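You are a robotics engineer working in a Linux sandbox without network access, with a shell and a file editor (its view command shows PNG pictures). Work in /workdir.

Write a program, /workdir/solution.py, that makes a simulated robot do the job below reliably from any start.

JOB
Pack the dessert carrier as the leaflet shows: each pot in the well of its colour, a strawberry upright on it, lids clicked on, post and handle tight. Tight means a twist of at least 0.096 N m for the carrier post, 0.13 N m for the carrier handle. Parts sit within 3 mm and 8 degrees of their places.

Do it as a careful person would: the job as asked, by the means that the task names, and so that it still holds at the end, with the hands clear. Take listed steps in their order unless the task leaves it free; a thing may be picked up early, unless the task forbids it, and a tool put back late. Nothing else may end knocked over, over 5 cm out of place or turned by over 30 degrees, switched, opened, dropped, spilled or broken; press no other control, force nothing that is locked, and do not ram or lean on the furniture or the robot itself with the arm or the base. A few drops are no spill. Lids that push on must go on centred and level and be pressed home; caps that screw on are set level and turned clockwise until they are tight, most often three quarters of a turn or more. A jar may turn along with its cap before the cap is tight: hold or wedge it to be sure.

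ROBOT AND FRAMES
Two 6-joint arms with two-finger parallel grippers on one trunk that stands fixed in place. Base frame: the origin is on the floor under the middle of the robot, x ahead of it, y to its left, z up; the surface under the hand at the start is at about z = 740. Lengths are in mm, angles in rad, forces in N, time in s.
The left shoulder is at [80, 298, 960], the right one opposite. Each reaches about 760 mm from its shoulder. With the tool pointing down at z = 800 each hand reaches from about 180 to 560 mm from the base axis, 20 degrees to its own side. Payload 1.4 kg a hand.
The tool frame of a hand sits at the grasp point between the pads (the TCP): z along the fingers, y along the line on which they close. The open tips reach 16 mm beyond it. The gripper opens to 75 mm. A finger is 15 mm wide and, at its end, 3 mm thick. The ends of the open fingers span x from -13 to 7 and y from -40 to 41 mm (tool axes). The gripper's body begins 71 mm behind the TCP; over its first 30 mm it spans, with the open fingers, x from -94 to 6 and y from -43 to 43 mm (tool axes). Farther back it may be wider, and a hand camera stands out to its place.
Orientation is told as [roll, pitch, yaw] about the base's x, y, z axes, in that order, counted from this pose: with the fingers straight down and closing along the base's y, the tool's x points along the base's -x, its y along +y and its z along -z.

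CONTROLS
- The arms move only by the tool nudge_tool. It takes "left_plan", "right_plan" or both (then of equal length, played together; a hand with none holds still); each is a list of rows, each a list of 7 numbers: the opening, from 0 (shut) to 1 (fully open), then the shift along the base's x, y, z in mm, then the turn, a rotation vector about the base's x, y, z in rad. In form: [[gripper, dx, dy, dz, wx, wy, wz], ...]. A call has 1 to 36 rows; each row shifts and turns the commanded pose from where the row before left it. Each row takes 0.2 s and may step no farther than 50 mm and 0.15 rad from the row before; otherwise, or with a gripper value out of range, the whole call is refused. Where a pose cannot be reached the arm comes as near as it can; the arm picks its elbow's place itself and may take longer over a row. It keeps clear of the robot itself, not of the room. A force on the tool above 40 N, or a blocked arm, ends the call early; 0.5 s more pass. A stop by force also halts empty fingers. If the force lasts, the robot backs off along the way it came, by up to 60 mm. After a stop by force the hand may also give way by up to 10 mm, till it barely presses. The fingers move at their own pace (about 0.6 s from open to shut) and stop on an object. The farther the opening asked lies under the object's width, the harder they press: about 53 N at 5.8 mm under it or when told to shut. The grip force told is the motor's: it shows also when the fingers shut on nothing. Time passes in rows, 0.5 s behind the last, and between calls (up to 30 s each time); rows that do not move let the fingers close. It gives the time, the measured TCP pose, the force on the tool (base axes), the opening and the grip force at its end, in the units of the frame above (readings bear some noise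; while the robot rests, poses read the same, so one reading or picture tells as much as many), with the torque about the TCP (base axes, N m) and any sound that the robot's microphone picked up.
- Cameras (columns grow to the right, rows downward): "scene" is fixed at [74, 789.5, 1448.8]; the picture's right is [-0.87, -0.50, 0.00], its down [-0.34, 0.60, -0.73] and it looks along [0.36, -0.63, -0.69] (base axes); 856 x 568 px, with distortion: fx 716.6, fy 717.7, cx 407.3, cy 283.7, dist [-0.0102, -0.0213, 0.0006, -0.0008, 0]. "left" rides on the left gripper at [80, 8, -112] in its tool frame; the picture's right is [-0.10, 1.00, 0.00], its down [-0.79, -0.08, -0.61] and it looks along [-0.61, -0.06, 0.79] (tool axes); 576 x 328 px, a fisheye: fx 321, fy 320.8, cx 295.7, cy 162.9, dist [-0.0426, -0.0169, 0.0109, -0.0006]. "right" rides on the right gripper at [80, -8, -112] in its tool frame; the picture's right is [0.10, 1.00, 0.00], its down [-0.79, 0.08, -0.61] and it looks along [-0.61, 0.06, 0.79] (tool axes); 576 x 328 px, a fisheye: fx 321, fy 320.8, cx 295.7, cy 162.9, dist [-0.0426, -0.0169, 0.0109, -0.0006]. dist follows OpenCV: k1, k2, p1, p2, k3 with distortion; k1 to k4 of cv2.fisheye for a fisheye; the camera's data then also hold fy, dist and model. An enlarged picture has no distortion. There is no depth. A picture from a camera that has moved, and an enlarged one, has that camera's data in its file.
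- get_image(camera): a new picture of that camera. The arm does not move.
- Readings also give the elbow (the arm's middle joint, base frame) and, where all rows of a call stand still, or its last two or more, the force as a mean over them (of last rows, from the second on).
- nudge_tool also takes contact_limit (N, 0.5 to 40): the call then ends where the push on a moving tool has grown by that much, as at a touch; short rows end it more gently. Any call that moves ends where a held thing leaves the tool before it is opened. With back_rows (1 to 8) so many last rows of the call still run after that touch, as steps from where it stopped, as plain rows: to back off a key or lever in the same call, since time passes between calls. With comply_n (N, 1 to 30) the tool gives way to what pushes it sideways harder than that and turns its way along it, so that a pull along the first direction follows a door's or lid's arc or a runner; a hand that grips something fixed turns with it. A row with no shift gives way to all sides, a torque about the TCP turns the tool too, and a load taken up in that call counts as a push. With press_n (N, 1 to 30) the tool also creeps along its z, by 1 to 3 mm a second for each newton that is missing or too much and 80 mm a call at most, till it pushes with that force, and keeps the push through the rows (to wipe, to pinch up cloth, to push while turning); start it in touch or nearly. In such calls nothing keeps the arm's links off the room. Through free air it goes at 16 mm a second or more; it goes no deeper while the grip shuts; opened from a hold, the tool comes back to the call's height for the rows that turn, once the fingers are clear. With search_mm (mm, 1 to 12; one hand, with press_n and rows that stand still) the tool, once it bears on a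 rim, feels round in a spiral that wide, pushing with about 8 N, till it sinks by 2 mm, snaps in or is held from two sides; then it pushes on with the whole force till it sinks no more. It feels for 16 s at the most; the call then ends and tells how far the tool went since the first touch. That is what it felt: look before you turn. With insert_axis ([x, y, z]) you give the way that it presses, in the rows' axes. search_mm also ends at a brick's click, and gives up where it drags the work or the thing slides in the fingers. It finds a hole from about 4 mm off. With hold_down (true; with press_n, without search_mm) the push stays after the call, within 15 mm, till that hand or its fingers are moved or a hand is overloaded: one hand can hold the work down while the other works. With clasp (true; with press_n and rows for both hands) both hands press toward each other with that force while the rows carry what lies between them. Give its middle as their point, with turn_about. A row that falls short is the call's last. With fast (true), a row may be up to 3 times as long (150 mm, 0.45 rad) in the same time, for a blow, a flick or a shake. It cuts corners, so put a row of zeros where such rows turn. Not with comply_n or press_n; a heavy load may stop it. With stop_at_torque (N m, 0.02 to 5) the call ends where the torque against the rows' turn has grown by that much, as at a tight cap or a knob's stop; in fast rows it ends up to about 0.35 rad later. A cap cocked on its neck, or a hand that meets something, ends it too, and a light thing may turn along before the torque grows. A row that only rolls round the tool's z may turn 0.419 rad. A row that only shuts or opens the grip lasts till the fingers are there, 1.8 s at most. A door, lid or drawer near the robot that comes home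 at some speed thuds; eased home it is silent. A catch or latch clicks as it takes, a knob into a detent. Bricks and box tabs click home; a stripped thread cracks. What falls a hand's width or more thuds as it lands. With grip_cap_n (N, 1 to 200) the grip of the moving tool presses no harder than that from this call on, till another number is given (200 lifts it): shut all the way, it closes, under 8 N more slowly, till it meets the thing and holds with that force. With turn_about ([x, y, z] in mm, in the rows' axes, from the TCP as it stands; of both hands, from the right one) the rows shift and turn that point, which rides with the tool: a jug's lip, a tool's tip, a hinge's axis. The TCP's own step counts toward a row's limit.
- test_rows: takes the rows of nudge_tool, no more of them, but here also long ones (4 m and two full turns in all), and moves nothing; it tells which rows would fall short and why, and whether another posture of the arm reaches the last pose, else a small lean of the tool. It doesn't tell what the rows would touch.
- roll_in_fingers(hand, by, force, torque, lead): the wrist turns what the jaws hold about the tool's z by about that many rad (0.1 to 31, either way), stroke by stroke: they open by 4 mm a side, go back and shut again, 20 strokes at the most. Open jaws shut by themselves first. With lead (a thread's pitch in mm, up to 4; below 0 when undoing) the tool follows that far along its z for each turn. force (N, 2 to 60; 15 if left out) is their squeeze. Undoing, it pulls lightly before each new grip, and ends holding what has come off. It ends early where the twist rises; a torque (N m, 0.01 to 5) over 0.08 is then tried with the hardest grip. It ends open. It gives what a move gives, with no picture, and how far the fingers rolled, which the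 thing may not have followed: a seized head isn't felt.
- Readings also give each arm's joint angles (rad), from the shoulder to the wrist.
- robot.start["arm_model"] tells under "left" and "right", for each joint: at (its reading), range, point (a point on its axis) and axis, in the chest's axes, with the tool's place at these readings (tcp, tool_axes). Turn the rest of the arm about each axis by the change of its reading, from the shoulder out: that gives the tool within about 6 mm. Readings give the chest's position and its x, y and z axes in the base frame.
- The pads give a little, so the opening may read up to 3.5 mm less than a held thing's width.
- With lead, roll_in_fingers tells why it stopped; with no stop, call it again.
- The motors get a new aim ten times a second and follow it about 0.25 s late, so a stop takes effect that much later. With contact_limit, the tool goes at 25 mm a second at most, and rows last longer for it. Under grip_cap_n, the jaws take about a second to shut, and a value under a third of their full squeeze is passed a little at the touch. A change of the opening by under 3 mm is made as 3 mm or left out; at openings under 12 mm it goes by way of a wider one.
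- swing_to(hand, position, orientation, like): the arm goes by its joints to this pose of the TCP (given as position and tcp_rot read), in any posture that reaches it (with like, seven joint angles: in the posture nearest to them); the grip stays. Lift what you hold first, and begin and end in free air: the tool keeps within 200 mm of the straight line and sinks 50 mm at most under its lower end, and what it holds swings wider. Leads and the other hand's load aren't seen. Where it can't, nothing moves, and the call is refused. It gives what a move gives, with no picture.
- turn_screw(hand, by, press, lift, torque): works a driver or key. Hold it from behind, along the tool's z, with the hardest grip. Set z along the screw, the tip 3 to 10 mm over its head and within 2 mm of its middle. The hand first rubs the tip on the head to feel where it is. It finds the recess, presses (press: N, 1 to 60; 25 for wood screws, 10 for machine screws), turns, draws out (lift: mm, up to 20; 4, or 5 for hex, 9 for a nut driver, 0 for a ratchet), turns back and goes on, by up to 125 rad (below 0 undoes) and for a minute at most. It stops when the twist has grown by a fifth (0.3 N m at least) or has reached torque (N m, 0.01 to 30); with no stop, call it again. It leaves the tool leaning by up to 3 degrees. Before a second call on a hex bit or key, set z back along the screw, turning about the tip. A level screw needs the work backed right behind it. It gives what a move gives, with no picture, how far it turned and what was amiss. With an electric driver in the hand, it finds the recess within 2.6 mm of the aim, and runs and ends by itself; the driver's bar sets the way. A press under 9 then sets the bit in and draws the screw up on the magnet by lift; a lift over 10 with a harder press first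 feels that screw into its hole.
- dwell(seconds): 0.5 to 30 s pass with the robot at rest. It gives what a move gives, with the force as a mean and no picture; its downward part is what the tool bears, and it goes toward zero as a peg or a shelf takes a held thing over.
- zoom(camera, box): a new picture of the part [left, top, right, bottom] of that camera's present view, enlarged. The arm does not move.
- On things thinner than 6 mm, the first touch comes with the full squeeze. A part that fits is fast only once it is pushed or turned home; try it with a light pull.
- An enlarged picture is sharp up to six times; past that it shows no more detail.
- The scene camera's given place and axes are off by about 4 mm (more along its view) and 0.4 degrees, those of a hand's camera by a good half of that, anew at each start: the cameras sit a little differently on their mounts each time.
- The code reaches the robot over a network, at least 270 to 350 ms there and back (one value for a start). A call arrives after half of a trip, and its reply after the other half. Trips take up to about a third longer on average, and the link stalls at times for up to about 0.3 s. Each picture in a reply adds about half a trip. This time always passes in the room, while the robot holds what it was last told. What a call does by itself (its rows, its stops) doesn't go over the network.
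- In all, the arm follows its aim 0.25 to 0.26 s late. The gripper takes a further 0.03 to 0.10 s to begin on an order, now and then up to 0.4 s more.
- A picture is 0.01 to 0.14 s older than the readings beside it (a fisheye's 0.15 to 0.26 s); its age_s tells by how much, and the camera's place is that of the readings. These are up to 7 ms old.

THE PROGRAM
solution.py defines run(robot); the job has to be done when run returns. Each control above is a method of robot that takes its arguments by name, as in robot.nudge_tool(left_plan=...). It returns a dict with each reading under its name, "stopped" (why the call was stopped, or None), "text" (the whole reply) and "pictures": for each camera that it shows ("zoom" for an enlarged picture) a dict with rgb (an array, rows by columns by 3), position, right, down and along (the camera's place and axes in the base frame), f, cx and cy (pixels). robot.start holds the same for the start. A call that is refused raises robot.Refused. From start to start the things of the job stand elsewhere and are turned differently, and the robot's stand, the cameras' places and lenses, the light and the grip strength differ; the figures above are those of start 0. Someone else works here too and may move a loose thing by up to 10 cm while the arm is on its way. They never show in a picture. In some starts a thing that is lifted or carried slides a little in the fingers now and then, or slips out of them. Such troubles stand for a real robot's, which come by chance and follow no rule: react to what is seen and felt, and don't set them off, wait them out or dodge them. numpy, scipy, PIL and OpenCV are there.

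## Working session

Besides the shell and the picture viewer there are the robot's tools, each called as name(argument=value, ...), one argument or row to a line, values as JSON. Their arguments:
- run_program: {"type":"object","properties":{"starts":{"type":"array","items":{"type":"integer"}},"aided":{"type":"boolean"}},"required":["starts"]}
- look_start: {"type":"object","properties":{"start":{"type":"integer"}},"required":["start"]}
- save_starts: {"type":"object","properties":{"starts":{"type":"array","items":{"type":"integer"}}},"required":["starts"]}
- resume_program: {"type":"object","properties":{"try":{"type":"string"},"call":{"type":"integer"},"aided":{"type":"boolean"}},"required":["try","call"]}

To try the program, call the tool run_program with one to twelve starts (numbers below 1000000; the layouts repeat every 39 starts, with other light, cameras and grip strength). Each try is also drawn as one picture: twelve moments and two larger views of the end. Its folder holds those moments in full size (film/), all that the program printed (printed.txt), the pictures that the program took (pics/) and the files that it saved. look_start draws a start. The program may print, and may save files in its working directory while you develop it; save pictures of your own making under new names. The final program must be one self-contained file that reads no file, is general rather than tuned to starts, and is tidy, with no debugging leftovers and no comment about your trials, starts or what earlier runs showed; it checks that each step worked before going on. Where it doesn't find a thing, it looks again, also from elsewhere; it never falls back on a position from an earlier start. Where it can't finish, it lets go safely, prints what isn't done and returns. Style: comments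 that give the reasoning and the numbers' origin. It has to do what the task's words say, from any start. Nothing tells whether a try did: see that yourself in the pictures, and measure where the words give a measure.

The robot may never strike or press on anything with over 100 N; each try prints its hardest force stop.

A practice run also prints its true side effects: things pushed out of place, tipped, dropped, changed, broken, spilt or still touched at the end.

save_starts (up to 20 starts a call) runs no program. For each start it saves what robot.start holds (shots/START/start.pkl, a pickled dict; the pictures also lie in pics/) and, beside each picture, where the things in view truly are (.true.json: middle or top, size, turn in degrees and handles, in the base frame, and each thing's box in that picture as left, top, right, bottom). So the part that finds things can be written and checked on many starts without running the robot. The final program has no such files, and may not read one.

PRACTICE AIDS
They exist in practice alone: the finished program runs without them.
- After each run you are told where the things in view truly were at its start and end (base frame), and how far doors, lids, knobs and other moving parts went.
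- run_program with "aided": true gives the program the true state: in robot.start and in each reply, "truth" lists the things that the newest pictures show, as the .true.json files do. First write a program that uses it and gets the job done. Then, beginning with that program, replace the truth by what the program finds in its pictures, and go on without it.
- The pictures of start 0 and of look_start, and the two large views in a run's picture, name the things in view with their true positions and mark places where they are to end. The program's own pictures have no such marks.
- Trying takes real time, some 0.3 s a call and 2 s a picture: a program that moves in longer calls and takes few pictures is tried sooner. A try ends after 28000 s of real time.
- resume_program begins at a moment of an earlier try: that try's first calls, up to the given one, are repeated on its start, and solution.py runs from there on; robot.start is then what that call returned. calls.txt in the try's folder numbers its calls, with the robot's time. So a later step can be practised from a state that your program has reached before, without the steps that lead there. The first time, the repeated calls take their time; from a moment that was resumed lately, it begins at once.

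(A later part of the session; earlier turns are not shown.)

```bash
cd /workdir && cat src/g_job.py
```

```text
# ------------------------------------------------------------------- the job

class Fitting(NamedTuple):
    """How a part goes on, in mm: its seat's height in the base's frame, and heights above that seat."""
    seat: float
    clear: float   # to pass over what it goes onto
    entry: float   # where it meets the rim of its hole
    within: float  # how exactly it has to be aimed there
    slack: float = 3.0  # how far from its seat it may be seen afterwards


FITTINGS = {POST: Fitting(PLATE_TOP, 12, 12, 0.7), PACK: Fitting(PLATE_TOP, 121, POST_SHOULDER, 1.0),
            **dict.fromkeys(POTS.values(), Fitting(PLATE_TOP, 12.3, 9.4, 1.5)),
            BERRY: Fitting(PLATE_TOP + FLUFF_TOP, 8.5, 0, 0.9, 1.9), LID: Fitting(PLATE_TOP + 51, 31, 9, 0.8),
            DISC: Fitting(106.3, 29, 29, 0.7, 7), HANDLE: Fitting(124.3, 12, 12, 0.7)}
# N m: half as much again as the job asks, since the joints' friction blurs the reading.
TWIST = {POST: 0.17, HANDLE: 0.2}
# rad a row. A stop comes a row late: on the smooth post the pads slip, but the handle has to be turned slowly.
TURN_STEP = {POST: 0.088, HANDLE: 0.035}
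LEAST_TURN = 6 * np.pi  # both threads run for four turns: what sticks much sooner is cocked, not tight
BASE_WEIGHT = 7.5  # N
TOWER = Body(rounded_box((78, 78, 124), 30, (0, 0, 0)))  # the room that the packed carrier takes


def strokes(costs):
    """From the costs of the poses at YAWS: the cost and the angle of the best clockwise stroke from each."""
    worst = np.maximum.accumulate([np.roll(costs, k, axis=-1) for k in range(19)])[1:]
    scores = np.moveaxis(worst, 0, -1) + 0.3 * np.arange(17, -1, -1)
    return scores.min(-1), YAWS[scores.argmin(-1) + 1]


class Packer(Hands):
    """The steps of the leaflet."""

    def sweeping(self, shift):
        """The ground that the base sweeps on a shift."""
        centre, *plan = column(self.base.solids()[0])
        return [(centre + share * shift, *plan) for share in np.linspace(0, 1, 8)]

    def base_site(self):
        """The shift that brings the base within easy reach of both arms, and the things that lie in its way."""
        plate, light = column(self.base.solids()[0]), self.light_things()
        taken = ~self.table_top() & (norm(GRID - plate[0]) < 420) & (beside(GRID, plate) > 14)
        for thing in light:
            taken &= norm(GRID - thing.frame[:2, 3]) > thing.kind.radius + 16
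        points = np.vstack([[thing.frame[:2, 3] for thing in light] or np.zeros((0, 2)), GRID[taken]])
        needed = np.r_[[thing.kind.radius + 12 for thing in light], np.full(taken.sum(), 6)]
        needed = np.minimum(needed, beside(points, plate) - 2)  # what is close already may stay so
        best = np.inf, None
        for shift in sorted(around(240)[::3, ::3].reshape(-1, 2), key=norm):
            reach = np.array([norm(plate[0] + shift - arm.root[:2]) for arm in self.arms])
            # Beyond 470 mm an arm can't give the handle half a turn; each thing moved is some risk.
            cost = ((np.maximum(reach - 450, 0) / 60) ** 2).sum() + 20 * (reach.min() > 470) + 1.5 * shift.any() + norm(shift) / 200
            if cost < best[0]:
                met = np.min([beside(points, one) for one in self.sweeping(shift)], 0) < needed
                if not met[len(light):].any() and cost + 1.5 * met.sum() < best[0]:
                    best = cost + 1.5 * met.sum(), (shift, list(itertools.compress(light, met)))
        say("site", round(best[0], 1), plate[0], best[1][0], [t.kind.name for t in best[1][1]])  # DEV
        return best[1]

    def draw_base_near(self):
        """If the base stands too far off, clear its way and carry it by its stud, just off the table."""
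        self.empty_hands()
        shapes = grasps(GRIPS[BASE], YAWS)
        for _ in range(4):
            shift, in_way = self.base_site()
            if not shift.any():
                return
            goal = shifted(self.base.frame, [*shift, 0])
            for thing in in_way:
                self.put_down(self.fetch(thing.kind, chosen=thing), avoid=self.sweeping(shift))
            costs = np.array([self.rate_pick(arm, self.base, self.base.frame @ shapes)
                              + self.rate(arm, goal @ shapes, OPEN / 2, self.columns([self.base]), lambda t: [backed(t, 60)])
                              for arm in self.arms])
            arm, shape = self.choose(costs + LEAN_COSTS[:, None], shapes, self.base)
            if self.take(arm, self.base, shape):
                self.note_lifted(self.base)
                start, end = arm.tool(), shifted(arm.tool(), [*shift, 0])
                stations = [start, raised(start, 10), raised(end, 10), end]
                path = np.vstack([arm.q, arm.q, *(arm.line(*leg) for leg in itertools.pairwise(stations))])
                path = np.vstack([path, path[-1], path[-1]])
                borne = np.minimum(np.arange(len(path)), np.arange(len(path))[::-1]).clip(0, 3) / 3
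                bear = [arm.push(q, -BASE_WEIGHT * share, self.base.hold[:3, 3]) for q, share in zip(path, borne)]
                done = arm.follow(path, False, bear)
                say("carried", done, gap(arm.tool(), end) * DEG, arm.force, arm.width)  # DEV
                self.let_go(arm, 70)
                self.move_base(upright(*self.base.frame[:2, 3], yaw=yaw_of(self.base.frame)))
                self.sight_base(arm.look())
                if norm(gap(self.base.frame, goal)[:2]) < 15:
                    return
        raise Trouble("the carrier base could not be brought within reach")

    def clear_round_base(self):
        """Set aside, while the hand can still get at them, the things that the packed carrier would hem in."""
        tower = [column(body) for body in placed([TOWER], self.base.frame)]
        for thing in self.loose():
            tools = thing.frame @ grasps(GRIPS[thing.kind], GRIPS[thing.kind].yaws)
            if min(self.rate_pick(arm, thing, tools, tower, self.loose()).min() for arm in self.arms) >= BLOCKED:
                try:
                    self.put_down(self.fetch(thing.kind, chosen=thing), avoid=tower)
                except OutOfReach:  # its neighbours are in the way; they will be gone in its turn
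                    pass

    def rate_seat(self, arm, kind, seat, tools):
        """The cost of putting a part on its seat from each of some poses, and of its first turn if it has a thread."""
        costs = self.rate_put(arm, kind, self.base.frame @ seat, tools, FITTINGS[kind].clear)
        return strokes(costs)[0] if kind in TWIST else costs

    def uses(self, kind, seat):
        tools = self.base.frame @ seat @ grasps(GRIPS[kind], YAWS)
        blind = (kind is PACK) * (LEANS > 0.6)  # from over the post, a camera that leans more looks past the base
        slant = (kind is BERRY) * 4 * LEANS.clip(0)  # no hole guides a berry, and the steeper the view the truer the aim
        return np.array([self.rate_seat(arm, kind, seat, tools).min(1) + BLOCKED * blind + slant for arm in self.arms])

    def best_turn(self, arm, kind, seat, tools):
        """Which of the poses at YAWS is best for putting a part on its seat."""
        # Most of the base is in view when the camera looks inward over the well.
        costs = self.rate_seat(arm, kind, seat, tools) - 0.01 * (tools[:, :3, 0] @ self.base.frame[:3, :3] @ (seat[:3, 3] * [1, 1, 0]))
        say("put", round(costs.min(), 1), costs.argmin())  # DEV
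        if costs.min() > BLOCKED - 1:
            raise Trouble(f"the place of the {kind.name} is out of reach")
        return costs.argmin()

    def sight_under(self, view, thing):
        """The base's pose for the work with a part; the disc hides it, so there the sighting before has to do."""
        return self.base.latest if thing.kind is DISC else self.sight_base(view, thing)

    def present(self, arm, seat):
        """Bring the held part over its seat and measure both; gives the pose to put it in."""
        thing, target = arm.held, self.base.frame @ seat
        tools = self.put_poses(thing, target)
        k = self.best_turn(arm, thing.kind, seat, tools)
        hover = raised(tools[k], FITTINGS[thing.kind].clear + 16)
        self.travel(arm, hover if thing.kind is DISC else self.overlooking(arm, hover, target))
        self.check_hold(arm)
        view = arm.look()
        self.sight_held(view)
        target = self.sight_under(view, thing) @ seat @ upright(0, 0, 0, YAWS[k])
        hover = raised(target @ inv(thing.hold), FITTINGS[thing.kind].clear + 14)
        if norm(gap(hover, arm.tool())[:2]) > 4:
            self.move(arm, hover, 25)
        return target

    def rehearse(self, kind, seat, uses):
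        """Sight the base with an empty hand from where the part will be put on; that arm alone is then fit for it."""
        part = self.search(kind)[0]
        picks = [self.rate_pick(arm, part, part.frame @ grasps(GRIPS[kind], YAWS)).min(1).clip(0, 4) for arm in self.arms]
        k, lean = np.unravel_index((uses + picks + LEAN_COSTS).argmin(), uses.shape)
        arm, tools = self.arms[k], self.base.frame @ seat @ grasps(GRIPS[kind], YAWS)[lean]
        self.use(arm)
        arm.opening = OPEN
        hover = raised(tools[self.best_turn(arm, kind, seat, tools)], FITTINGS[kind].clear + 16)
        self.travel(arm, self.overlooking(arm, hover, self.base.frame))
        self.sight_base(arm.look())
        uses[1 - k] = BLOCKED

    def overlooking(self, arm, tool, target):
        """The pose drawn back toward its camera's side until the camera sees the base under the target."""
        foot, back = np.r_[target[:2, 3], TABLE + PLATE_TOP], tool[:3, 0] * [1, 1, 0]
        for _ in range(10):
            _, down, along = apply(inv(tool @ arm.mount), foot)
            further = shifted(tool, 10 * back / norm(back))
            if down / along > -0.33 or not self.roomy(arm, further, 12):
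                break
            tool = further
        return tool

    def release(self, arm, seat):
        """Let go of a part at its seat, and see that it has come to rest there."""
        thing = self.let_go(arm, 60)
        thing.seat = seat @ upright(0, 0, 0, yaw_of(thing.frame) - yaw_of(self.base.frame))
        thing.frame = self.base.frame @ thing.seat
        self.packed.append(thing)
        if thing.kind in TWIST:
            return
        view = arm.look()
        base = self.sight_under(view, thing)
        thing.frame = base @ thing.seat
        fit = self.sight(view, thing, (3, 0.4 if thing.kind is BERRY else 2, 0.01, 0))  # a berry can't hang on a rim
        if fit.support < 0.55:
            fit = best_fit([fit, self.sight(view, thing, (8, 5, 0.1, 0), reaches=(24, 12, 6, 3, 2))])
        miss = gap(inv(base) @ fit.frame, thing.seat)
        say("CHECK", thing.kind.name, round(fit.support, 2), fit.count, miss * DEG)  # DEV
        keep("check " + thing.kind.name, view, fit.frame, fit.seen)  # DEV
        if fit.support < 0.35:
            self.packed.remove(thing)
            if thing.kind in FALLS:
                self.recover(thing)
                if thing in self.sighted and norm((thing.frame - base @ seat)[:2, 3]) < 30:  # it is there, but askew
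                    self.forget(thing)
                    thing.seat = inv(self.base.frame) @ thing.frame
                    self.packed.append(thing)
            raise Trouble(f"the {thing.kind.name} has not stayed in its place")
        if norm(miss[:2]) > FITTINGS[thing.kind].slack or miss[2] > 4.5 or norm(miss[3:5]) > 0.1:
            thing.seat = nudged(thing.seat, miss)
            self.move_base(self.base.frame)
            raise Trouble(f"the {thing.kind.name} is not well in its place")

    def put_in(self, kind, at=(0, 0)):
        """Put a part on its seat: the one in hand or askew there from a try before, or else one from the table."""
        fitting = FITTINGS[kind]
        seat = pose((*at[:2], fitting.seat))
        arm = self.empty_hands(but=kind)
        if arm is None:
            askew = next((one for one in self.packed if one.kind is kind and norm((one.seat - seat)[:2, 3]) < 30), None)
            uses = self.uses(kind, seat)
            if kind is DISC and not askew:
                self.rehearse(kind, seat, uses)
            arm = self.fetch(kind, uses[..., None], askew)
        target = self.present(arm, seat)
        arm.snapped = False
        self.lower(arm, target, fitting.entry, fitting.within)
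        if kind is BERRY:
            self.centre(arm, seat)
        elif kind is LID:
            self.click(arm, target)
        elif kind in TWIST:
            self.start_thread(arm, target)
        elif self.height_over(arm, target) > 3:
            raise Trouble(f"the {kind.name} does not go all the way down")
        self.release(arm, seat)

    def centre(self, arm, seat):
        """No hole guides a berry. But while it rests on the fluff its height is sure, so a picture tells how far off it is."""
        thing = arm.held
        for _ in range(4):
            view, now = arm.look(), arm.tool() @ thing.hold
            place = (self.sight_base(view, thing) @ seat)[:3, 3]
            fit = locate(view, BERRY, pose((*now[:2, 3], place[2]), now[:3, :3]), (2.5, 0.3, 0.02, 0), (10, 6, 3, 2))
            say("centre", round(fit.support, 2), fit.count, fit.frame[:3, 3] - place, now[:3, 3] - place)  # DEV
            keep("centre", view, fit.frame, fit.seen)  # DEV
            if fit.support < 0.45 or norm((fit.frame[:3, 3] - place)[:2]) < 1.1:
                return
            thing.hold = inv(arm.tool()) @ fit.frame
            point = thing.hold[:3, 3]
            arm.dip(point, place[2] + 5)
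            arm.aim(point, place, 0.6)
            arm.dip(point, place[2] + 0.7, TOUCH)  # the new hold already counts in the arm's give

    def click(self, arm, target):
        """Press a lid home, which takes about 12 N. On its pot it no longer bends, so it can be gripped firmly."""
        point = arm.held.hold[:3, 3]
        arm.grip(0, 25)
        for force in (6, 9, 12, 15, 18, 22):
            if not arm.snapped and self.height_over(arm, target) > -6:
                q = arm.dipped(point, apply(arm.tool(), point)[2] - 1)
                arm.follow([q, q], False, arm.push(q, force, point))
                say("press", force, gap(arm.tool() @ arm.held.hold, target) * DEG, arm.force, arm.width, arm.snapped)  # DEV
        if not arm.snapped:
            raise Trouble("the lid does not click on")

    def turn(self, arm, target, push):
        """Turn the held part clockwise as far as the arm goes; gives the angle at which it came tight, if it did."""
        thing = arm.held
        now = arm.tool() @ thing.hold
        target = pose((*target[:2, 3], now[2, 3] - 0.3), target[:3, :3]) @ upright(0, 0, 0, yaw_of(now) - yaw_of(target))
        angle = strokes(self.rate(arm, self.put_poses(thing, target), GRIPS[thing.kind].width + 9, self.columns([thing]),
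                                  lambda t: [backed(t, 25), backed(t, 60)]))[1][0]
        path = arm.solve(self.put_poses(thing, target, -np.linspace(0, angle, int(angle / TURN_STEP[thing.kind]) + 2)[1:]))
        done = arm.follow(path, False, [arm.push(q, push, thing.hold[:3, 3]) for q in path], stop_at_torque=TWIST[thing.kind])
        say("turn", round(np.degrees(angle)), done, gap(arm.tool() @ thing.hold, target) * DEG, arm.force, arm.torque, arm.width, arm.reply[arm.name + "_torque"], (arm.command - arm.q) * 1e3)  # DEV
        turned = abs(gap(arm.tool() @ thing.hold, target)[5])
        thing.turned += turned
        return np.inf if done else turned

    def start_thread(self, arm, target):
        arm.held.turned = 0.0
        self.turn(arm, target, 4)
        before = self.height_over(arm, target)
        point = arm.held.hold[:3, 3]
        arm.follow([arm.dipped(point, target[2, 3] + before + 7)] * 2, False)
        say("pull", round(before, 1), round(self.height_over(arm, target), 1), arm.force)  # DEV
        if self.height_over(arm, target) > before + 4.5:
            raise Trouble(f"the {arm.held.kind.name} has not caught its thread")

    def tighten(self, kind):
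        """Turn a part on, stroke by stroke, until it has come tight and a fresh stroke finds it so at once."""
        self.empty_hands()
        thing = next(one for one in self.packed if one.kind is kind)
        shapes, angles = grasps(GRIPS[kind], YAWS), [np.inf]
        for _ in range(24):
            costs = np.array([strokes(self.rate_pick(arm, thing, thing.frame @ shapes))[0] for arm in self.arms])
            arm, shape = self.choose(costs + LEAN_COSTS[:, None] + BLOCKED * ~np.isin(YAWS, GRIPS[kind].yaws), shapes, thing)
            if self.take(arm, thing, shape):
                angles.append(self.turn(arm, thing.frame, 3))
                self.let_go(arm, 40)
                thing.seat = pose(thing.seat[:3, 3]) @ upright(0, 0, 0, yaw_of(thing.frame) - yaw_of(self.base.frame))
                self.move_base(self.base.frame)
                if angles[-2] < np.inf and angles[-1] < 0.45 and thing.turned > LEAST_TURN:
                    return
        raise Trouble(f"the {kind.name} does not come tight")

    def stand_handle(self):
        """The handle lies on its side. One hand holds it up by its bar's end, and the other takes it from the top."""
        giver = self.fetch(LAID_HANDLE, BLOCKED * np.r_[0, 0, np.ones(len(SPARE_HOLDS))])
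        taker = self.arms[giver is self.arms[0]]
        self.sight_held(giver.look())
        hold = giver.held.hold @ HANDLE_LYING
        # The taker's fingers widen away from its camera, so the camera goes to the giver's end of the bar.
        shape = grasp(GRIPS[HANDLE], np.pi * (inv(hold)[0, 3] > 0), 0.0)
        meeting = self.meeting({giver: inv(hold), taker: shape})
        self.travel(giver, meeting @ inv(hold))
        self.check_hold(giver)
        handle = Thing(HANDLE, giver.tool() @ hold, 0)
        taker.opening = GRIPS[HANDLE].opening
        self.travel(taker, backed(handle.frame @ shape, 140))
        self.move(taker, backed(handle.frame @ shape, LOOK_BACK), 25)
        fingers = placed(hand_screens(giver.width), giver.tool())
        view = taker.look()
        fit = locate(view, HANDLE, handle.frame, (4, 4, 0.02, 0.02), (14, 8, 4, 2), fingers)
        say("offer", round(fit.support, 2), fit.count, fit.x * DEG)  # DEV
        keep("offer", view, fit.frame, fit.seen)  # DEV
        handle.frame = fit.frame
        if not self.reach_for(taker, handle, shape, (2, 2, 0.01, 0.02), fingers):
            raise Trouble("the handle could not be passed from hand to hand")
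        self.kinds = KINDS + [HANDLE]
        self.let_go(giver, 110)
        self.park(giver)
        uses = self.uses(HANDLE, pose(UP * FITTINGS[HANDLE].seat))
        say("uses", uses)  # DEV
        if uses[self.arms.index(taker), LEANS == 0] > uses.min() + 2:
            self.put_down(taker, self.arms[uses.min(1).argmin()])

    def put_handle_on(self):
        if self.wanted(HANDLE) and self.search(HANDLE, LAID_HANDLE)[0].kind is LAID_HANDLE:
            self.stand_handle()
        self.put_in(HANDLE)

    def meeting(self, shapes):
        """A pose in the air that both arms can hold, each from its own side."""
        axes = np.array([rot(yaw * UP) @ rot([roll, 0, 0]) @ rot([0, pitch, 0]) for yaw in YAWS[::2]
                         for roll in np.arange(-1.2, 1.3, 0.3) for pitch in (-0.5, -0.25, 0, 0.25, 0.5)])
        frames = np.array([pose((x, y, z), one) for x in (300, 360, 420) for y in (-80, 0, 80) for z in (950, 1000) for one in axes])
        room, apart = np.inf, 0
        for arm, shape in shapes.items():
            for back in (0, 140):
                room = np.minimum(room, arm.room(arm.solve(backed(frames @ shape, back))))
            apart = apart - arm.side * (frames @ shape @ pose(-TCP_FROM_WRIST))[:, 1, 3]
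        score = 2.5 * np.minimum(room, 0.3) + np.minimum(apart - 200, 0) / 300 + 0.1 * frames[:, 2, 2]
        for k in np.argsort(-score)[:200]:
            if room[k] > 0 and all(self.roomy(arm, frames[k] @ shape, 29) for arm, shape in shapes.items()):
                say("meeting", frames[k], room[k], apart[k])  # DEV
                return frames[k]
        raise Trouble("the hands can't meet")
```

```bash
cd /workdir && cat src/h_run.py src/c_arm.py
```

```text
    def steps(self):
        """The leaflet's steps in their order, each with what it is to bring about."""
        def in_well(kind, colour):
            return lambda: self.put_in(kind, self.well(colour))

        return [("find the parts", self.survey),
                ("account for all of them", self.take_stock),
                ("bring the base within reach", self.draw_base_near),
                ("clear the ground round the base", self.clear_round_base),
                ("put the post on", lambda: self.put_in(POST)),
                ("tighten the post", lambda: self.tighten(POST)),
                ("put the cool pack over the post", lambda: self.put_in(PACK)),
                *((f"put the {colour} pot in its well", in_well(POTS[colour], colour)) for colour in FLAVOURS),
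                *((f"put a strawberry on the {colour} pot", in_well(BERRY, colour)) for colour in FLAVOURS),
                *((f"click a lid onto the {colour} pot", in_well(LID, colour)) for colour in FLAVOURS),
                ("put the keeper disc on", lambda: self.put_in(DISC)),
                ("put the handle on", self.put_handle_on),
                ("tighten the handle", lambda: self.tighten(HANDLE)),
                ("draw the hands back", lambda: self.park(*self.arms))]

    def withdraw(self, keep_hold):
        """Get the hands clear after a step has failed; a part in hand is kept, or set down on the table."""
        for arm in self.arms:
            if arm.held and not self.still_holds(arm):
                arm.held = None
            if arm.held and arm.held in (self.base, *self.packed):
                self.let_go(arm)
            if arm.tool()[2, 3] < 950:
                self.move(arm, arm.above(arm.tool(), 960), 14)
        for arm in self.arms:
            if arm.held and (not keep_hold or arm.held.kind in (DISC, LAID_HANDLE)):  # the disc would hide the base
                self.put_down(arm)

    def attempt(self, step):
        """Do a step; gives the last trouble if it fails.

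        A part in hand gets a second try at once; all other tries begin with a fresh look at everything.
        """
        trouble = None
        for tried in range(TRIES):
            try:
                if tried:
                    self.withdraw(keep_hold=tried % 2)
                if tried > any(arm.held for arm in self.arms) and self.base:
                    self.resurvey()
                step()
                return None
            except (Trouble, self.robot.Refused) as error:
                trouble = error
                say("TROUBLE", error)  # DEV
                print("T", len(LOG.L), error)  # DEV
        return trouble


TRIES = 5


def run(robot):
    packer = Packer(robot)
    steps = packer.steps()
    steps = dev_steps(packer, steps)  # DEV
    for index, (_, step) in enumerate(steps):
        trouble = packer.attempt(step)
        checkpoint(packer, _)  # DEV
        if trouble:
            try:
                packer.withdraw(keep_hold=False)
                packer.park(*packer.arms)
            except (Trouble, robot.Refused) as error:
                print(f"The hands could not be drawn back: {error}.")
            print(f"Stopped because {trouble}. Not done: {'; '.join(name for name, _ in steps[index:])}.")
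            return
    print("The carrier is packed.")
# ---------------------------------------------------------------------- arms

# Link lengths as robot.start["arm_model"] gives them, with all joints at zero.
SHOULDER_OUT, UPPER_ARM, FOREARM, ELBOW_KINK, WRIST = 20.0, 264.0, 252.24, 0.2402, 74.0
TCP_FROM_WRIST = np.array([44.0, 0.0, 166.3])
JOINTS = [0, 1, 3, 4, 5, 6]  # of the seven readings; the third is fixed
YAW, SHOULDER, ELBOW, PITCH, SWING, ROLL = range(6)
STIFFNESS = np.array([80.0, 80.0, 80.0, 10.0, 10.0, 10.0])  # N m/rad, from the sag under a known load
OPEN = 75.0

# The true hand is not where it is read. Its error is modelled by joint offsets, joint sag per N m
# and a shift and tilt of the arm's foot; these are their expected sizes.
ERROR_SPREAD = np.array([0.04] * 6 + [0.004, 0.004, 0.012, 0.012] + [3.0] * 3 + [0.012] * 3)

# A link trails its motor by the joint's play (rad; gravity takes it up in the loaded joints) and by a share
# of the motor's own lag. Both are fitted to pairs of pictures of the base, taken after moves in opposite ways.
PLAY, GIVE = 1e-3 * np.array([3.0, 0.2, 0, 0.4, 0.7, 0.3]), 0.046

# Friction and play leave a link behind its command by (1, load, way, way * |load|) times these, in rad.
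LAG_GUESS = 1e-3 * np.array([[0, 0, 9.3, 0], [0, 0, 10.6, 1.7], [2, 0, 11.5, 0], [0, 0, 11, 0], [0, 0, 11, 0], [0, 0, 9.7, 0]])
LAG_SPREAD = 1e-3 * np.array([[1, 1, 2, 1], [4, 0.6, 4, 0.5], [4, 0.6, 4, 0.5], [3, 3, 4, 3], [3, 3, 4, 3], [2, 1, 4, 1]])


class Trouble(Exception):
    """A step did not work."""


class OutOfReach(Trouble):
    """There is no way to take hold of a thing."""


def turns(axis, angles):
    return Rotation.from_rotvec(np.outer(np.ravel(angles), np.eye(3)[axis])).as_matrix().reshape(*np.shape(angles), 3, 3)


def finger(width, side):
    """The corners of a finger's tip, middle and root sections (x from, x to, thickness, z), from its silhouette."""
    sections = ((-4.6, 6.9, 2.9, 15.7), (-26, 6.5, 7.8, -10.5), (-46, 7, 22, -45), (-62, 7, 26, -50), (-66, 7, 26, -66))
    return np.array([[(x, side * (width / 2 + y), z) for x in (back, front) for y in (0.15, thick)]
                     for back, front, thick, z in sections])


def hand_screens(width):
    """What the hand hides from its own camera."""
    pieces = [Body(np.vstack(finger(width, side)[k:k + n]), ("black", "grey"), count=40)
              for side in (1, -1) for k, n in ((0, 2), (1, 2), (2, 3))]
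    return pieces + [Body(rounded_box((51, 56, 20), 1, (-42, 0, -81)), None)]


class Arm:
    """One arm: its kinematics, its calibration and moves that make up for joint friction."""

    def __init__(self, robot, name):
        self.robot, self.name, self.side = robot, name, 1 if name == "right" else -1
        model = robot.start["arm_model"][name]
        self.stops = np.array(model["range"])[JOINTS] + [0.005, -0.005]
        self.limits = self.stops + [0.035, -0.035]
        self.limits[ELBOW, 0] = 0.55  # short of the straight arm, where small steps need great joint moves
        self.root = np.array([*model["point"][0][:2], robot.start["chest position"][2]])
        self.errors, self.sightings = np.zeros(len(ERROR_SPREAD)), []
        self.lags, self.lag_model = [[] for _ in JOINTS], LAG_GUESS.copy()
        self.snapped, self.way, self.bias = False, np.zeros(6), np.zeros(6)
        self.q = self.command = np.array(robot.start[name + "_joint angles"])[JOINTS]
        self.read(robot.start)
        self.aimed = self.forward(self.motors)  # the robot's commanded pose
        self.opening, self.table, self.held, self.parked = min(self.width, OPEN), None, None, False
        self.mount = inv(self.forward(self.q)) @ camera_pose(robot.start["pictures"][name])

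    # -- kinematics

    def forward(self, q):
        """The tool's pose for joint angles, as the robot reckons it."""
        q = np.moveaxis(np.asarray(q, float), -1, 0)
        upper, fore, pitch = q[1], q[1] + q[2] - ELBOW_KINK, q[1] + q[2] + q[3]
        out = SHOULDER_OUT + UPPER_ARM * np.sin(upper) + FOREARM * np.sin(fore) + WRIST * np.sin(pitch)
        up = UPPER_ARM * np.cos(upper) + FOREARM * np.cos(fore) + WRIST * np.cos(pitch)
        yaw = self.side * q[0]
        frame = np.zeros((*np.shape(out), 4, 4))
        frame[..., :3, :3] = (turns(2, yaw) @ turns(1, pitch) @ turns(0, self.side * (q[4] - np.pi / 2))
                              @ turns(2, self.side * q[5]))
        wrist = self.root + np.stack([out * np.cos(yaw), out * np.sin(yaw), up], -1)
        frame[..., :3, 3], frame[..., 3, 3] = wrist + frame[..., :3, :3] @ TCP_FROM_WRIST, 1
        return frame

    def wrist_angles(self, yaw, axes):
        local = turns(2, -yaw) @ axes
        return (np.arctan2(-local[..., 0, 2], -local[..., 2, 2]) + np.pi,
                np.pi / 2 - self.side * np.arcsin(local[..., 1, 2].clip(-1, 1)),
                self.side * np.arctan2(local[..., 1, 0], local[..., 1, 1]))

    def backward(self, frame):
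        x, y, z = np.moveaxis(frame[..., :3, 3] - frame[..., :3, :3] @ TCP_FROM_WRIST - self.root, -1, 0)
        yaw = np.arctan2(y, x)
        pitch, swing, roll = self.wrist_angles(yaw, frame[..., :3, :3])
        out, up = np.hypot(x, y) - SHOULDER_OUT - WRIST * np.sin(pitch), z - WRIST * np.cos(pitch)
        bend = np.arccos(np.clip((out ** 2 + up ** 2 - UPPER_ARM ** 2 - FOREARM ** 2) / (2 * UPPER_ARM * FOREARM), -1, 1))
        upper = np.arctan2(out, up) - np.arctan2(FOREARM * np.sin(bend), UPPER_ARM + FOREARM * np.cos(bend))
        return np.stack([self.side * yaw, upper, bend + ELBOW_KINK, pitch - upper - bend - ELBOW_KINK, swing, roll], -1)

    @staticmethod
    def loads(q):
        """Rough gravity torques (N m) on the joints, for links of about a kilogram each."""
        q = np.moveaxis(np.asarray(q, float), -1, 0)
        pitch = q[1] + q[2] + q[3]
        hand = np.sin(pitch) * (1.0 + 0.6 * np.sin(q[4]))
        elbow = 5.2 * np.sin(q[1] + q[2] - ELBOW_KINK) + hand
        return np.stack([0 * hand, 8.5 * np.sin(q[1]) + elbow, elbow, hand, 0.6 * np.cos(pitch) * np.cos(q[4]), 0 * hand], -1)

    def bends(self, q, errors):
        return errors[:6] + self.loads(q) * np.r_[0, errors[6:10], 0]

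    def foot(self, errors):
        return nudged(pose(self.root), errors[10:]) @ pose(-self.root)

    def tool(self, q=None, errors=None):
        """Where the tool truly is."""
        q, errors = self.q if q is None else q, self.errors if errors is None else errors
        return self.foot(errors) @ self.forward(q + self.bends(q, errors))

    def solve(self, frame):
        """The joint readings at which the tool truly is at frame."""
        true = self.backward(inv(self.foot(self.errors)) @ frame)
        return true - self.bends(true - self.bends(true, self.errors), self.errors)

    def room(self, q):
        """How far the joints are from their limits; negative where a pose is out of reach."""
        return np.minimum(q - self.limits[:, 0], self.limits[:, 1] - q).min(-1)

    def slopes(self, q, point=(0, 0, 0), model=None):
        """Shift of a point of the tool, and the tool's turn, per rad of each joint."""
        frames = (model or self.tool)(q + 1e-5 * np.vstack([np.zeros(6), np.eye(6)])) @ pose(point)
        return np.stack([gap(frame, frames[0]) for frame in frames[1:]], 1) / 1e-5

    # -- readings and rows

    def read(self, reply):
        """Blend the joint readings (good to 0.8 mrad) with the tool's (0.2 mm, 0.5 mrad)."""
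        q = np.array(reply[self.name + "_joint angles"])[JOINTS]
        frame = pose(reply[self.name + "_position"],
                     Rotation.from_euler("xyz", reply[self.name + "_tcp_rot"]).as_matrix() @ DOWN_AXES)
        weight = np.array([4e-3] * 3 + [1.6] * 3)
        slopes = self.slopes(q, model=self.forward) * weight[:, None]
        q = q + np.linalg.solve(slopes.T @ slopes + np.eye(6), slopes.T @ (gap(frame, self.forward(q)) * weight))
        self.motors = q - GIVE * (self.command - q).clip(-0.06, 0.06)
        self.q = self.q.clip(self.motors - PLAY, self.motors + PLAY)
        self.width, self.squeeze = reply[self.name + "_width"], reply[self.name + "_gripper_force"]
        self.force = np.array(reply.get(self.name + "_mean force", reply[self.name + "_force"]))
        self.torque = np.array(reply[self.name + "_torque"])
        self.reply, self.snapped = reply, self.snapped or "snap" in str(reply.get("heard"))

    def send(self, commands, still=2, **options):
        """Command a series of joint angles, one to a row; False if the robot stopped early."""
        # Rows are steps, so a pose that the robot can't take would leave all the later ones astray.
        path = np.vstack([self.command, commands])
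        if self.room(path).min() < min(self.room(self.command), 0) - 0.1 or abs(np.diff(path, axis=0)).max() > 0.8:
            raise Trouble(f"the {self.name} arm can't go that way")
        commands, rows = np.clip(commands, *self.stops.T), []
        for frame in self.forward(commands):
            step = gap(frame, self.aimed)
            for parts in range(int(max(norm(step[:3]) / 49.5, norm(step[3:]) / 0.149)) + 1, 0, -1):
                # The robot rounds each shift to 0.1 mm, which adds up over many rows unless the rest is carried on.
                step = gap(frame, self.aimed) / parts
                rows.append(np.r_[step[:3].round(1), step[3:].round(4)])
                self.aimed = nudged(self.aimed, rows[-1])
        rows = [[self.opening / OPEN, *map(float, row)] for row in rows + [np.zeros(6)] * still]
        self.command = commands[-1]
        for first in range(0, len(rows), 36):
            self.read(self.robot.nudge_tool(**{self.name + "_plan": rows[first:first + 36]}, **options))
            if self.reply["stopped"] or "short by" in self.reply["text"]:
                self.resync()
                return False
        return True

    def resync(self):
        """After a stop the robot's commanded pose is unknown: give it a known one, where the arm is."""
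        reply = self.reply
        self.command, self.way, self.bias = self.q.copy(), np.zeros(6), np.zeros(6)
        frame = self.aimed = self.forward(self.q)
        angles = Rotation.from_matrix(frame[:3, :3] @ DOWN_AXES).as_euler("xyz")
        try:
            self.read(self.robot.swing_to(hand=self.name, position=frame[:3, 3].tolist(), orientation=angles.tolist(),
                                          like=list(reply[self.name + "_joint angles"])))
        except self.robot.Refused:
            pass
        self.reply = reply

    # -- friction

    def lag_terms(self, q, way):
        load = self.loads(q)
        return np.stack([np.ones(6), load, way, way * abs(load)], -1)

    def lag(self, q, way):
        return (self.lag_terms(q, way) * self.lag_model).sum(1)

    def learn_lag(self, moved):
        """Refit the friction of the joints that have just slid to rest in free air."""
        terms = self.lag_terms(self.q, self.way)
        for k in np.flatnonzero(moved):
            lag = self.command[k] - self.q[k]
            if abs(lag - terms[k] @ self.lag_model[k]) < 0.025:
                self.lags[k] = self.lags[k][-40:] + [np.r_[terms[k] * LAG_SPREAD[k], lag - terms[k] @ LAG_GUESS[k]]]
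                data = np.array(self.lags[k]) / 0.003
                change = np.linalg.solve(data[:, :4].T @ data[:, :4] + np.eye(4), data[:, :4].T @ data[:, 4])
                self.lag_model[k] = LAG_GUESS[k] + change * LAG_SPREAD[k]

    def follow(self, path, free=True, extra=0.0, **options):
        """Go through joint angles, each joint's command leading it by its friction, plus `extra`."""
        commands, reached, slid, bias = [], self.q.copy(), np.zeros(6), self.bias
        for q, more in zip(path, np.broadcast_to(extra, np.shape(path))):
            moves = abs(q - reached) > 5e-4
            way = np.where(moves, np.sign(q - reached), self.way)
            slid = np.where(way == self.way, slid, 0) + abs(q - reached) * moves
            # A joint that goes on the way it came keeps, for a while, the lag that it was seen to have.
            bias = np.where(way == self.way, bias, 0) * np.exp(-abs(q - reached) / 0.3)
            self.way, reached = way, np.where(moves, q, reached)
            # A joint that is to stay is commanded to the middle of its friction, where it sticks best.
            commands.append(reached + self.lag(reached, way * (slid > 0)) + bias * (slid > 0) + more)
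        before = self.q
        done = self.send(np.array(commands), **options)
        self.bias = bias * done
        if done:  # each link has been dragged along from where its joint last turned back
            self.q = (reached - self.way * slid).clip(self.motors - PLAY, self.motors + PLAY)
        if done and free:
            self.learn_lag(slid > 0.012)
            seen = (self.command - self.q - self.lag(self.q, self.way)).clip(-0.02, 0.02)
            # Half of a slid joint's lag beyond the model is chance; that of a stuck joint is all real.
            stuck = abs(self.q - before) < 0.0015
            self.bias = np.where(slid > 0, np.where(stuck, np.where(seen * self.way > 0, seen, bias), (seen + bias) / 2), bias)
        return done

    def glide(self, *legs, speed=46.0, **options):
        """Follow lines of joint angles at up to `speed` mm a row, easing in and out of each."""
        steps = [self.q]
        for leg in legs:
            path = np.vstack([steps[-1], leg])
            frames = self.forward(path)
            turn = Rotation.from_matrix(frames[1:, :3, :3] @ frames[:-1, :3, :3].transpose(0, 2, 1)).magnitude()
            rows = np.r_[0, np.cumsum(np.maximum(norm(np.diff(frames[:, :3, 3], axis=0)) / speed, turn / 0.135) + 1e-9)]
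            count = np.arange(int(rows[-1]) + 3 if rows[-1] > 0.01 else 1)
            marks = np.cumsum(np.minimum(np.minimum((count + 1) / 2, (len(count) - count) ** 1.5 / 6), 1))
            steps += list(np.stack([np.interp(marks * rows[-1] / marks[-1], rows, angle) for angle in path.T], 1))
        return self.follow(np.array(steps[1:]), **options)

    # -- moves

    def line(self, start, end):
        """Joint angles along a straight line between two poses of the tool."""
        step = gap(end, start)
        shares = np.linspace(0, 1, int(max(norm(step[:3]) / 8, norm(step[3:]) / 0.05)) + 2)[1:]
        return self.solve(np.array([nudged(start, share * step) for share in shares]))

    def sweep(self, start, end):
        """Joint angles from one posture to another, with the hand kept level in between."""
        shares = np.linspace(0, 1, int(abs(end - start).max() / 0.04) + 2)[1:, None]
        path = start + shares * (end - start)
        axes = self.forward(path)[:, :3, :3]
        up = np.einsum("nij,nj->ni", axes, (1 - shares) * self.forward(start)[2, :3] + shares * axes[-1, 2])
        axes = Rotation.from_rotvec(np.cross(up / norm(up)[:, None], UP)).as_matrix() @ axes
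        pitch, swing, roll = self.wrist_angles(self.side * path[:, YAW], axes)
        path[:, PITCH:] = np.c_[pitch - path[:, SHOULDER] - path[:, ELBOW], swing, roll]
        return path.clip(*(self.limits + [-0.03, 0.03]).T)

    def above(self, frame, height):
        """The pose raised to a height, and drawn in or pushed out until it is within reach."""
        if height <= frame[2, 3]:
            return frame
        out = (frame[:3, 3] - self.root) * [1, 1, 0]
        shifts = [UP * (height - frame[2, 3]) * rise + out / norm(out) * reach
                  for rise in (1, 0.7, 0.4) for reach in sorted(range(-160, 100, 10), key=abs)]
        frames = np.array([shifted(frame, shift) for shift in shifts] + [frame])
        return frames[np.argmax(np.r_[self.room(self.solve(frames))[:-1] > 0, True])]

    def nearest(self, target, point=(0, 0, 0), tilt=0.02, height=0.3):
        """Joint angles that bring a point of the tool to its place at the target pose, moving few joints.

        The wrist's joints stop more exactly than the great ones, so they do the work as long as the
        tool's attitude stays within `tilt` and the point's height within `height`.
        """
        goal, weight = target @ pose(point), np.array([1, 1, 0.3 / height, 5, 5, 5])
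        for joints in ([PITCH, SWING], [PITCH, SWING, ROLL], [SHOULDER, PITCH, SWING], [SHOULDER, PITCH, SWING, ROLL],
                       [YAW, SHOULDER, PITCH, SWING, ROLL], [SHOULDER, ELBOW, PITCH, SWING, ROLL]):
            q = self.q.copy()
            for _ in range(3):
                miss = gap(goal, self.tool(q) @ pose(point))
                q[joints] += np.linalg.lstsq(self.slopes(q, point)[:, joints] * weight[:, None], miss * weight, rcond=None)[0]
            miss = gap(goal, self.tool(q) @ pose(point))
            if (norm(miss[:2]) < 0.3 and abs(miss[2]) < height and norm(miss[3:5]) < tilt and abs(miss[5]) < 0.04
                    and self.room(q) > -0.03):
                return q
        return self.solve(target)

    def settle(self, target, point=(0, 0, 0), within=0.8, tilt=0.02, height=2.5, tries=4):
        """Correct the pose until the point is within so many mm of its place; gives the remaining miss."""
        for left in range(tries, -1, -1):
            miss = gap(target @ pose(point), self.tool() @ pose(point))
            if left == 0 or (norm(miss[:2]) < within and abs(miss[2]) < height + 0.5 and norm(miss[3:5]) < 1.3 * tilt
                             and abs(miss[5]) < 0.06):
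                return miss
            self.glide([self.nearest(target, point, tilt, height)], speed=8)

    def dipped(self, point, height):
        """The joint angles at which the shoulder alone has brought a point of the tool to a height."""
        q = self.q.copy()
        for _ in range(3):
            q[SHOULDER] += (height - apply(self.tool(q), point)[2]) / self.slopes(q, point)[2, SHOULDER]
        return q

    def aim(self, point, goal, within):
        """Steer with the wrist until the shoulder alone will bring a point of the tool down onto a goal.

        Every joint that slides stops a millimetre or so off, so the last move is left to a single one.
        """
        for left in range(6, -1, -1):
            low = self.dipped(point, goal[2])
            miss, slopes = (goal - apply(self.tool(low), point))[:2], self.slopes(low, point)
            say("aim", miss)  # DEV
            if norm(miss) < within * (1.5 if left < 3 else 1) or not left:
                return
            wrist = slopes[:, [PITCH, SWING]]
            step = np.linalg.solve((wrist - np.outer(slopes[:, SHOULDER], wrist[2] / slopes[2, SHOULDER]))[:2], miss)
            q = self.q.copy()
            q[[PITCH, SWING]] += step * (abs(step) > 0.35 * abs(step).max())
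            self.follow([q])

    def dip(self, point, height, force=0.0):
        """Bring a point of the tool to a height with the shoulder alone, or press with a force short of it."""
        q = self.dipped(point, height)
        path = np.linspace(self.q, q, 4)[1:]
        return self.follow(path, not force, np.outer([0, 0.5, 1], self.push(q, force, point)))

    def sunk(self, point, goal):
        """Joint angles that take a point of the tool down to a goal; the wrist steers, so no great joint turns back."""
        q = self.q.copy()
        for _ in range(3):
            miss, slopes = goal - apply(self.tool(q), point), self.slopes(q, point)
            q += np.linalg.solve(slopes, [0, 0, miss[2], 0, 0, 0]) * [0, 1, 1, 1, 0, 0]
            q[[PITCH, SWING]] += np.linalg.solve(slopes[:2, [PITCH, SWING]], miss[:2])
        return q

    def push(self, q, force, point):
        """What to add to a command so that a point of the tool presses down with a force."""
        return -self.slopes(q, point)[2] / 1000 * force / STIFFNESS

    def grip(self, opening, force=200.0):
        """Move the fingers, pressing with no more than `force`."""
        self.opening = float(np.clip(opening, 0, OPEN))
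        self.send([self.command], still=0, grip_cap_n=force)
        for _ in range(6):
            before = self.width
            if abs(self.width - self.opening) < 2:
                break
            self.send([self.command], still=0)
            if abs(self.width - before) < 0.5 and self.squeeze > 0.3 * min(force, 10):
                break

    def rest(self):
        """Take the friction's lead out of the command, so that nothing pulls on what the hand touches."""
        return self.follow([self.q], free=False, still=0)

    # -- the camera

    def look(self):
        picture = self.robot.get_image(camera=self.name)["pictures"][self.name]
        view = View(picture, self.tool() @ self.mount)
        view.arm, view.q, view.opening = self, self.q.copy(), self.width
        self.mask(view)
        self.table = view.classify(self.table).table
        return view

    def mask(self, view):
        view.hidden[:] = 0
        for body in hand_screens(view.opening):
            outline = view.pixels(apply(inv(self.mount), body.outline(self.mount[:3, 3])[0]))
            cv2.fillPoly(view.hidden, [np.rint(outline).astype(np.int32)], 1)
        view.hidden = cv2.dilate(view.hidden, np.ones((7, 7), np.uint8))

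    def calibrate_mount(self, views):
        """Find where the camera sits on the hand from the outline of the open fingers."""
        screens = hand_screens(OPEN)
        edges, rest = [screens[k] for k in (0, 1, 3, 4)], Body(rounded_box((60, 80, 25), 1, (-50, 0, -67)), None)
        for view in views:
            view.hidden[:] = 0
        fit = Fit(lambda x: [(view, inv(nudged(self.mount, x)), edges, edges + [rest]) for view in views],
                  [2.5] * 3 + [0.003] * 3, (12, 6, 3, 2))
        if fit.support > 0.5:
            self.mount = nudged(self.mount, fit.x)
        for view in views:
            self.mask(view)


def camera_pose(picture):
    return pose(picture["position"],
                Rotation.from_matrix(np.array([picture["right"], picture["down"], picture["along"]]).T).as_matrix())
```

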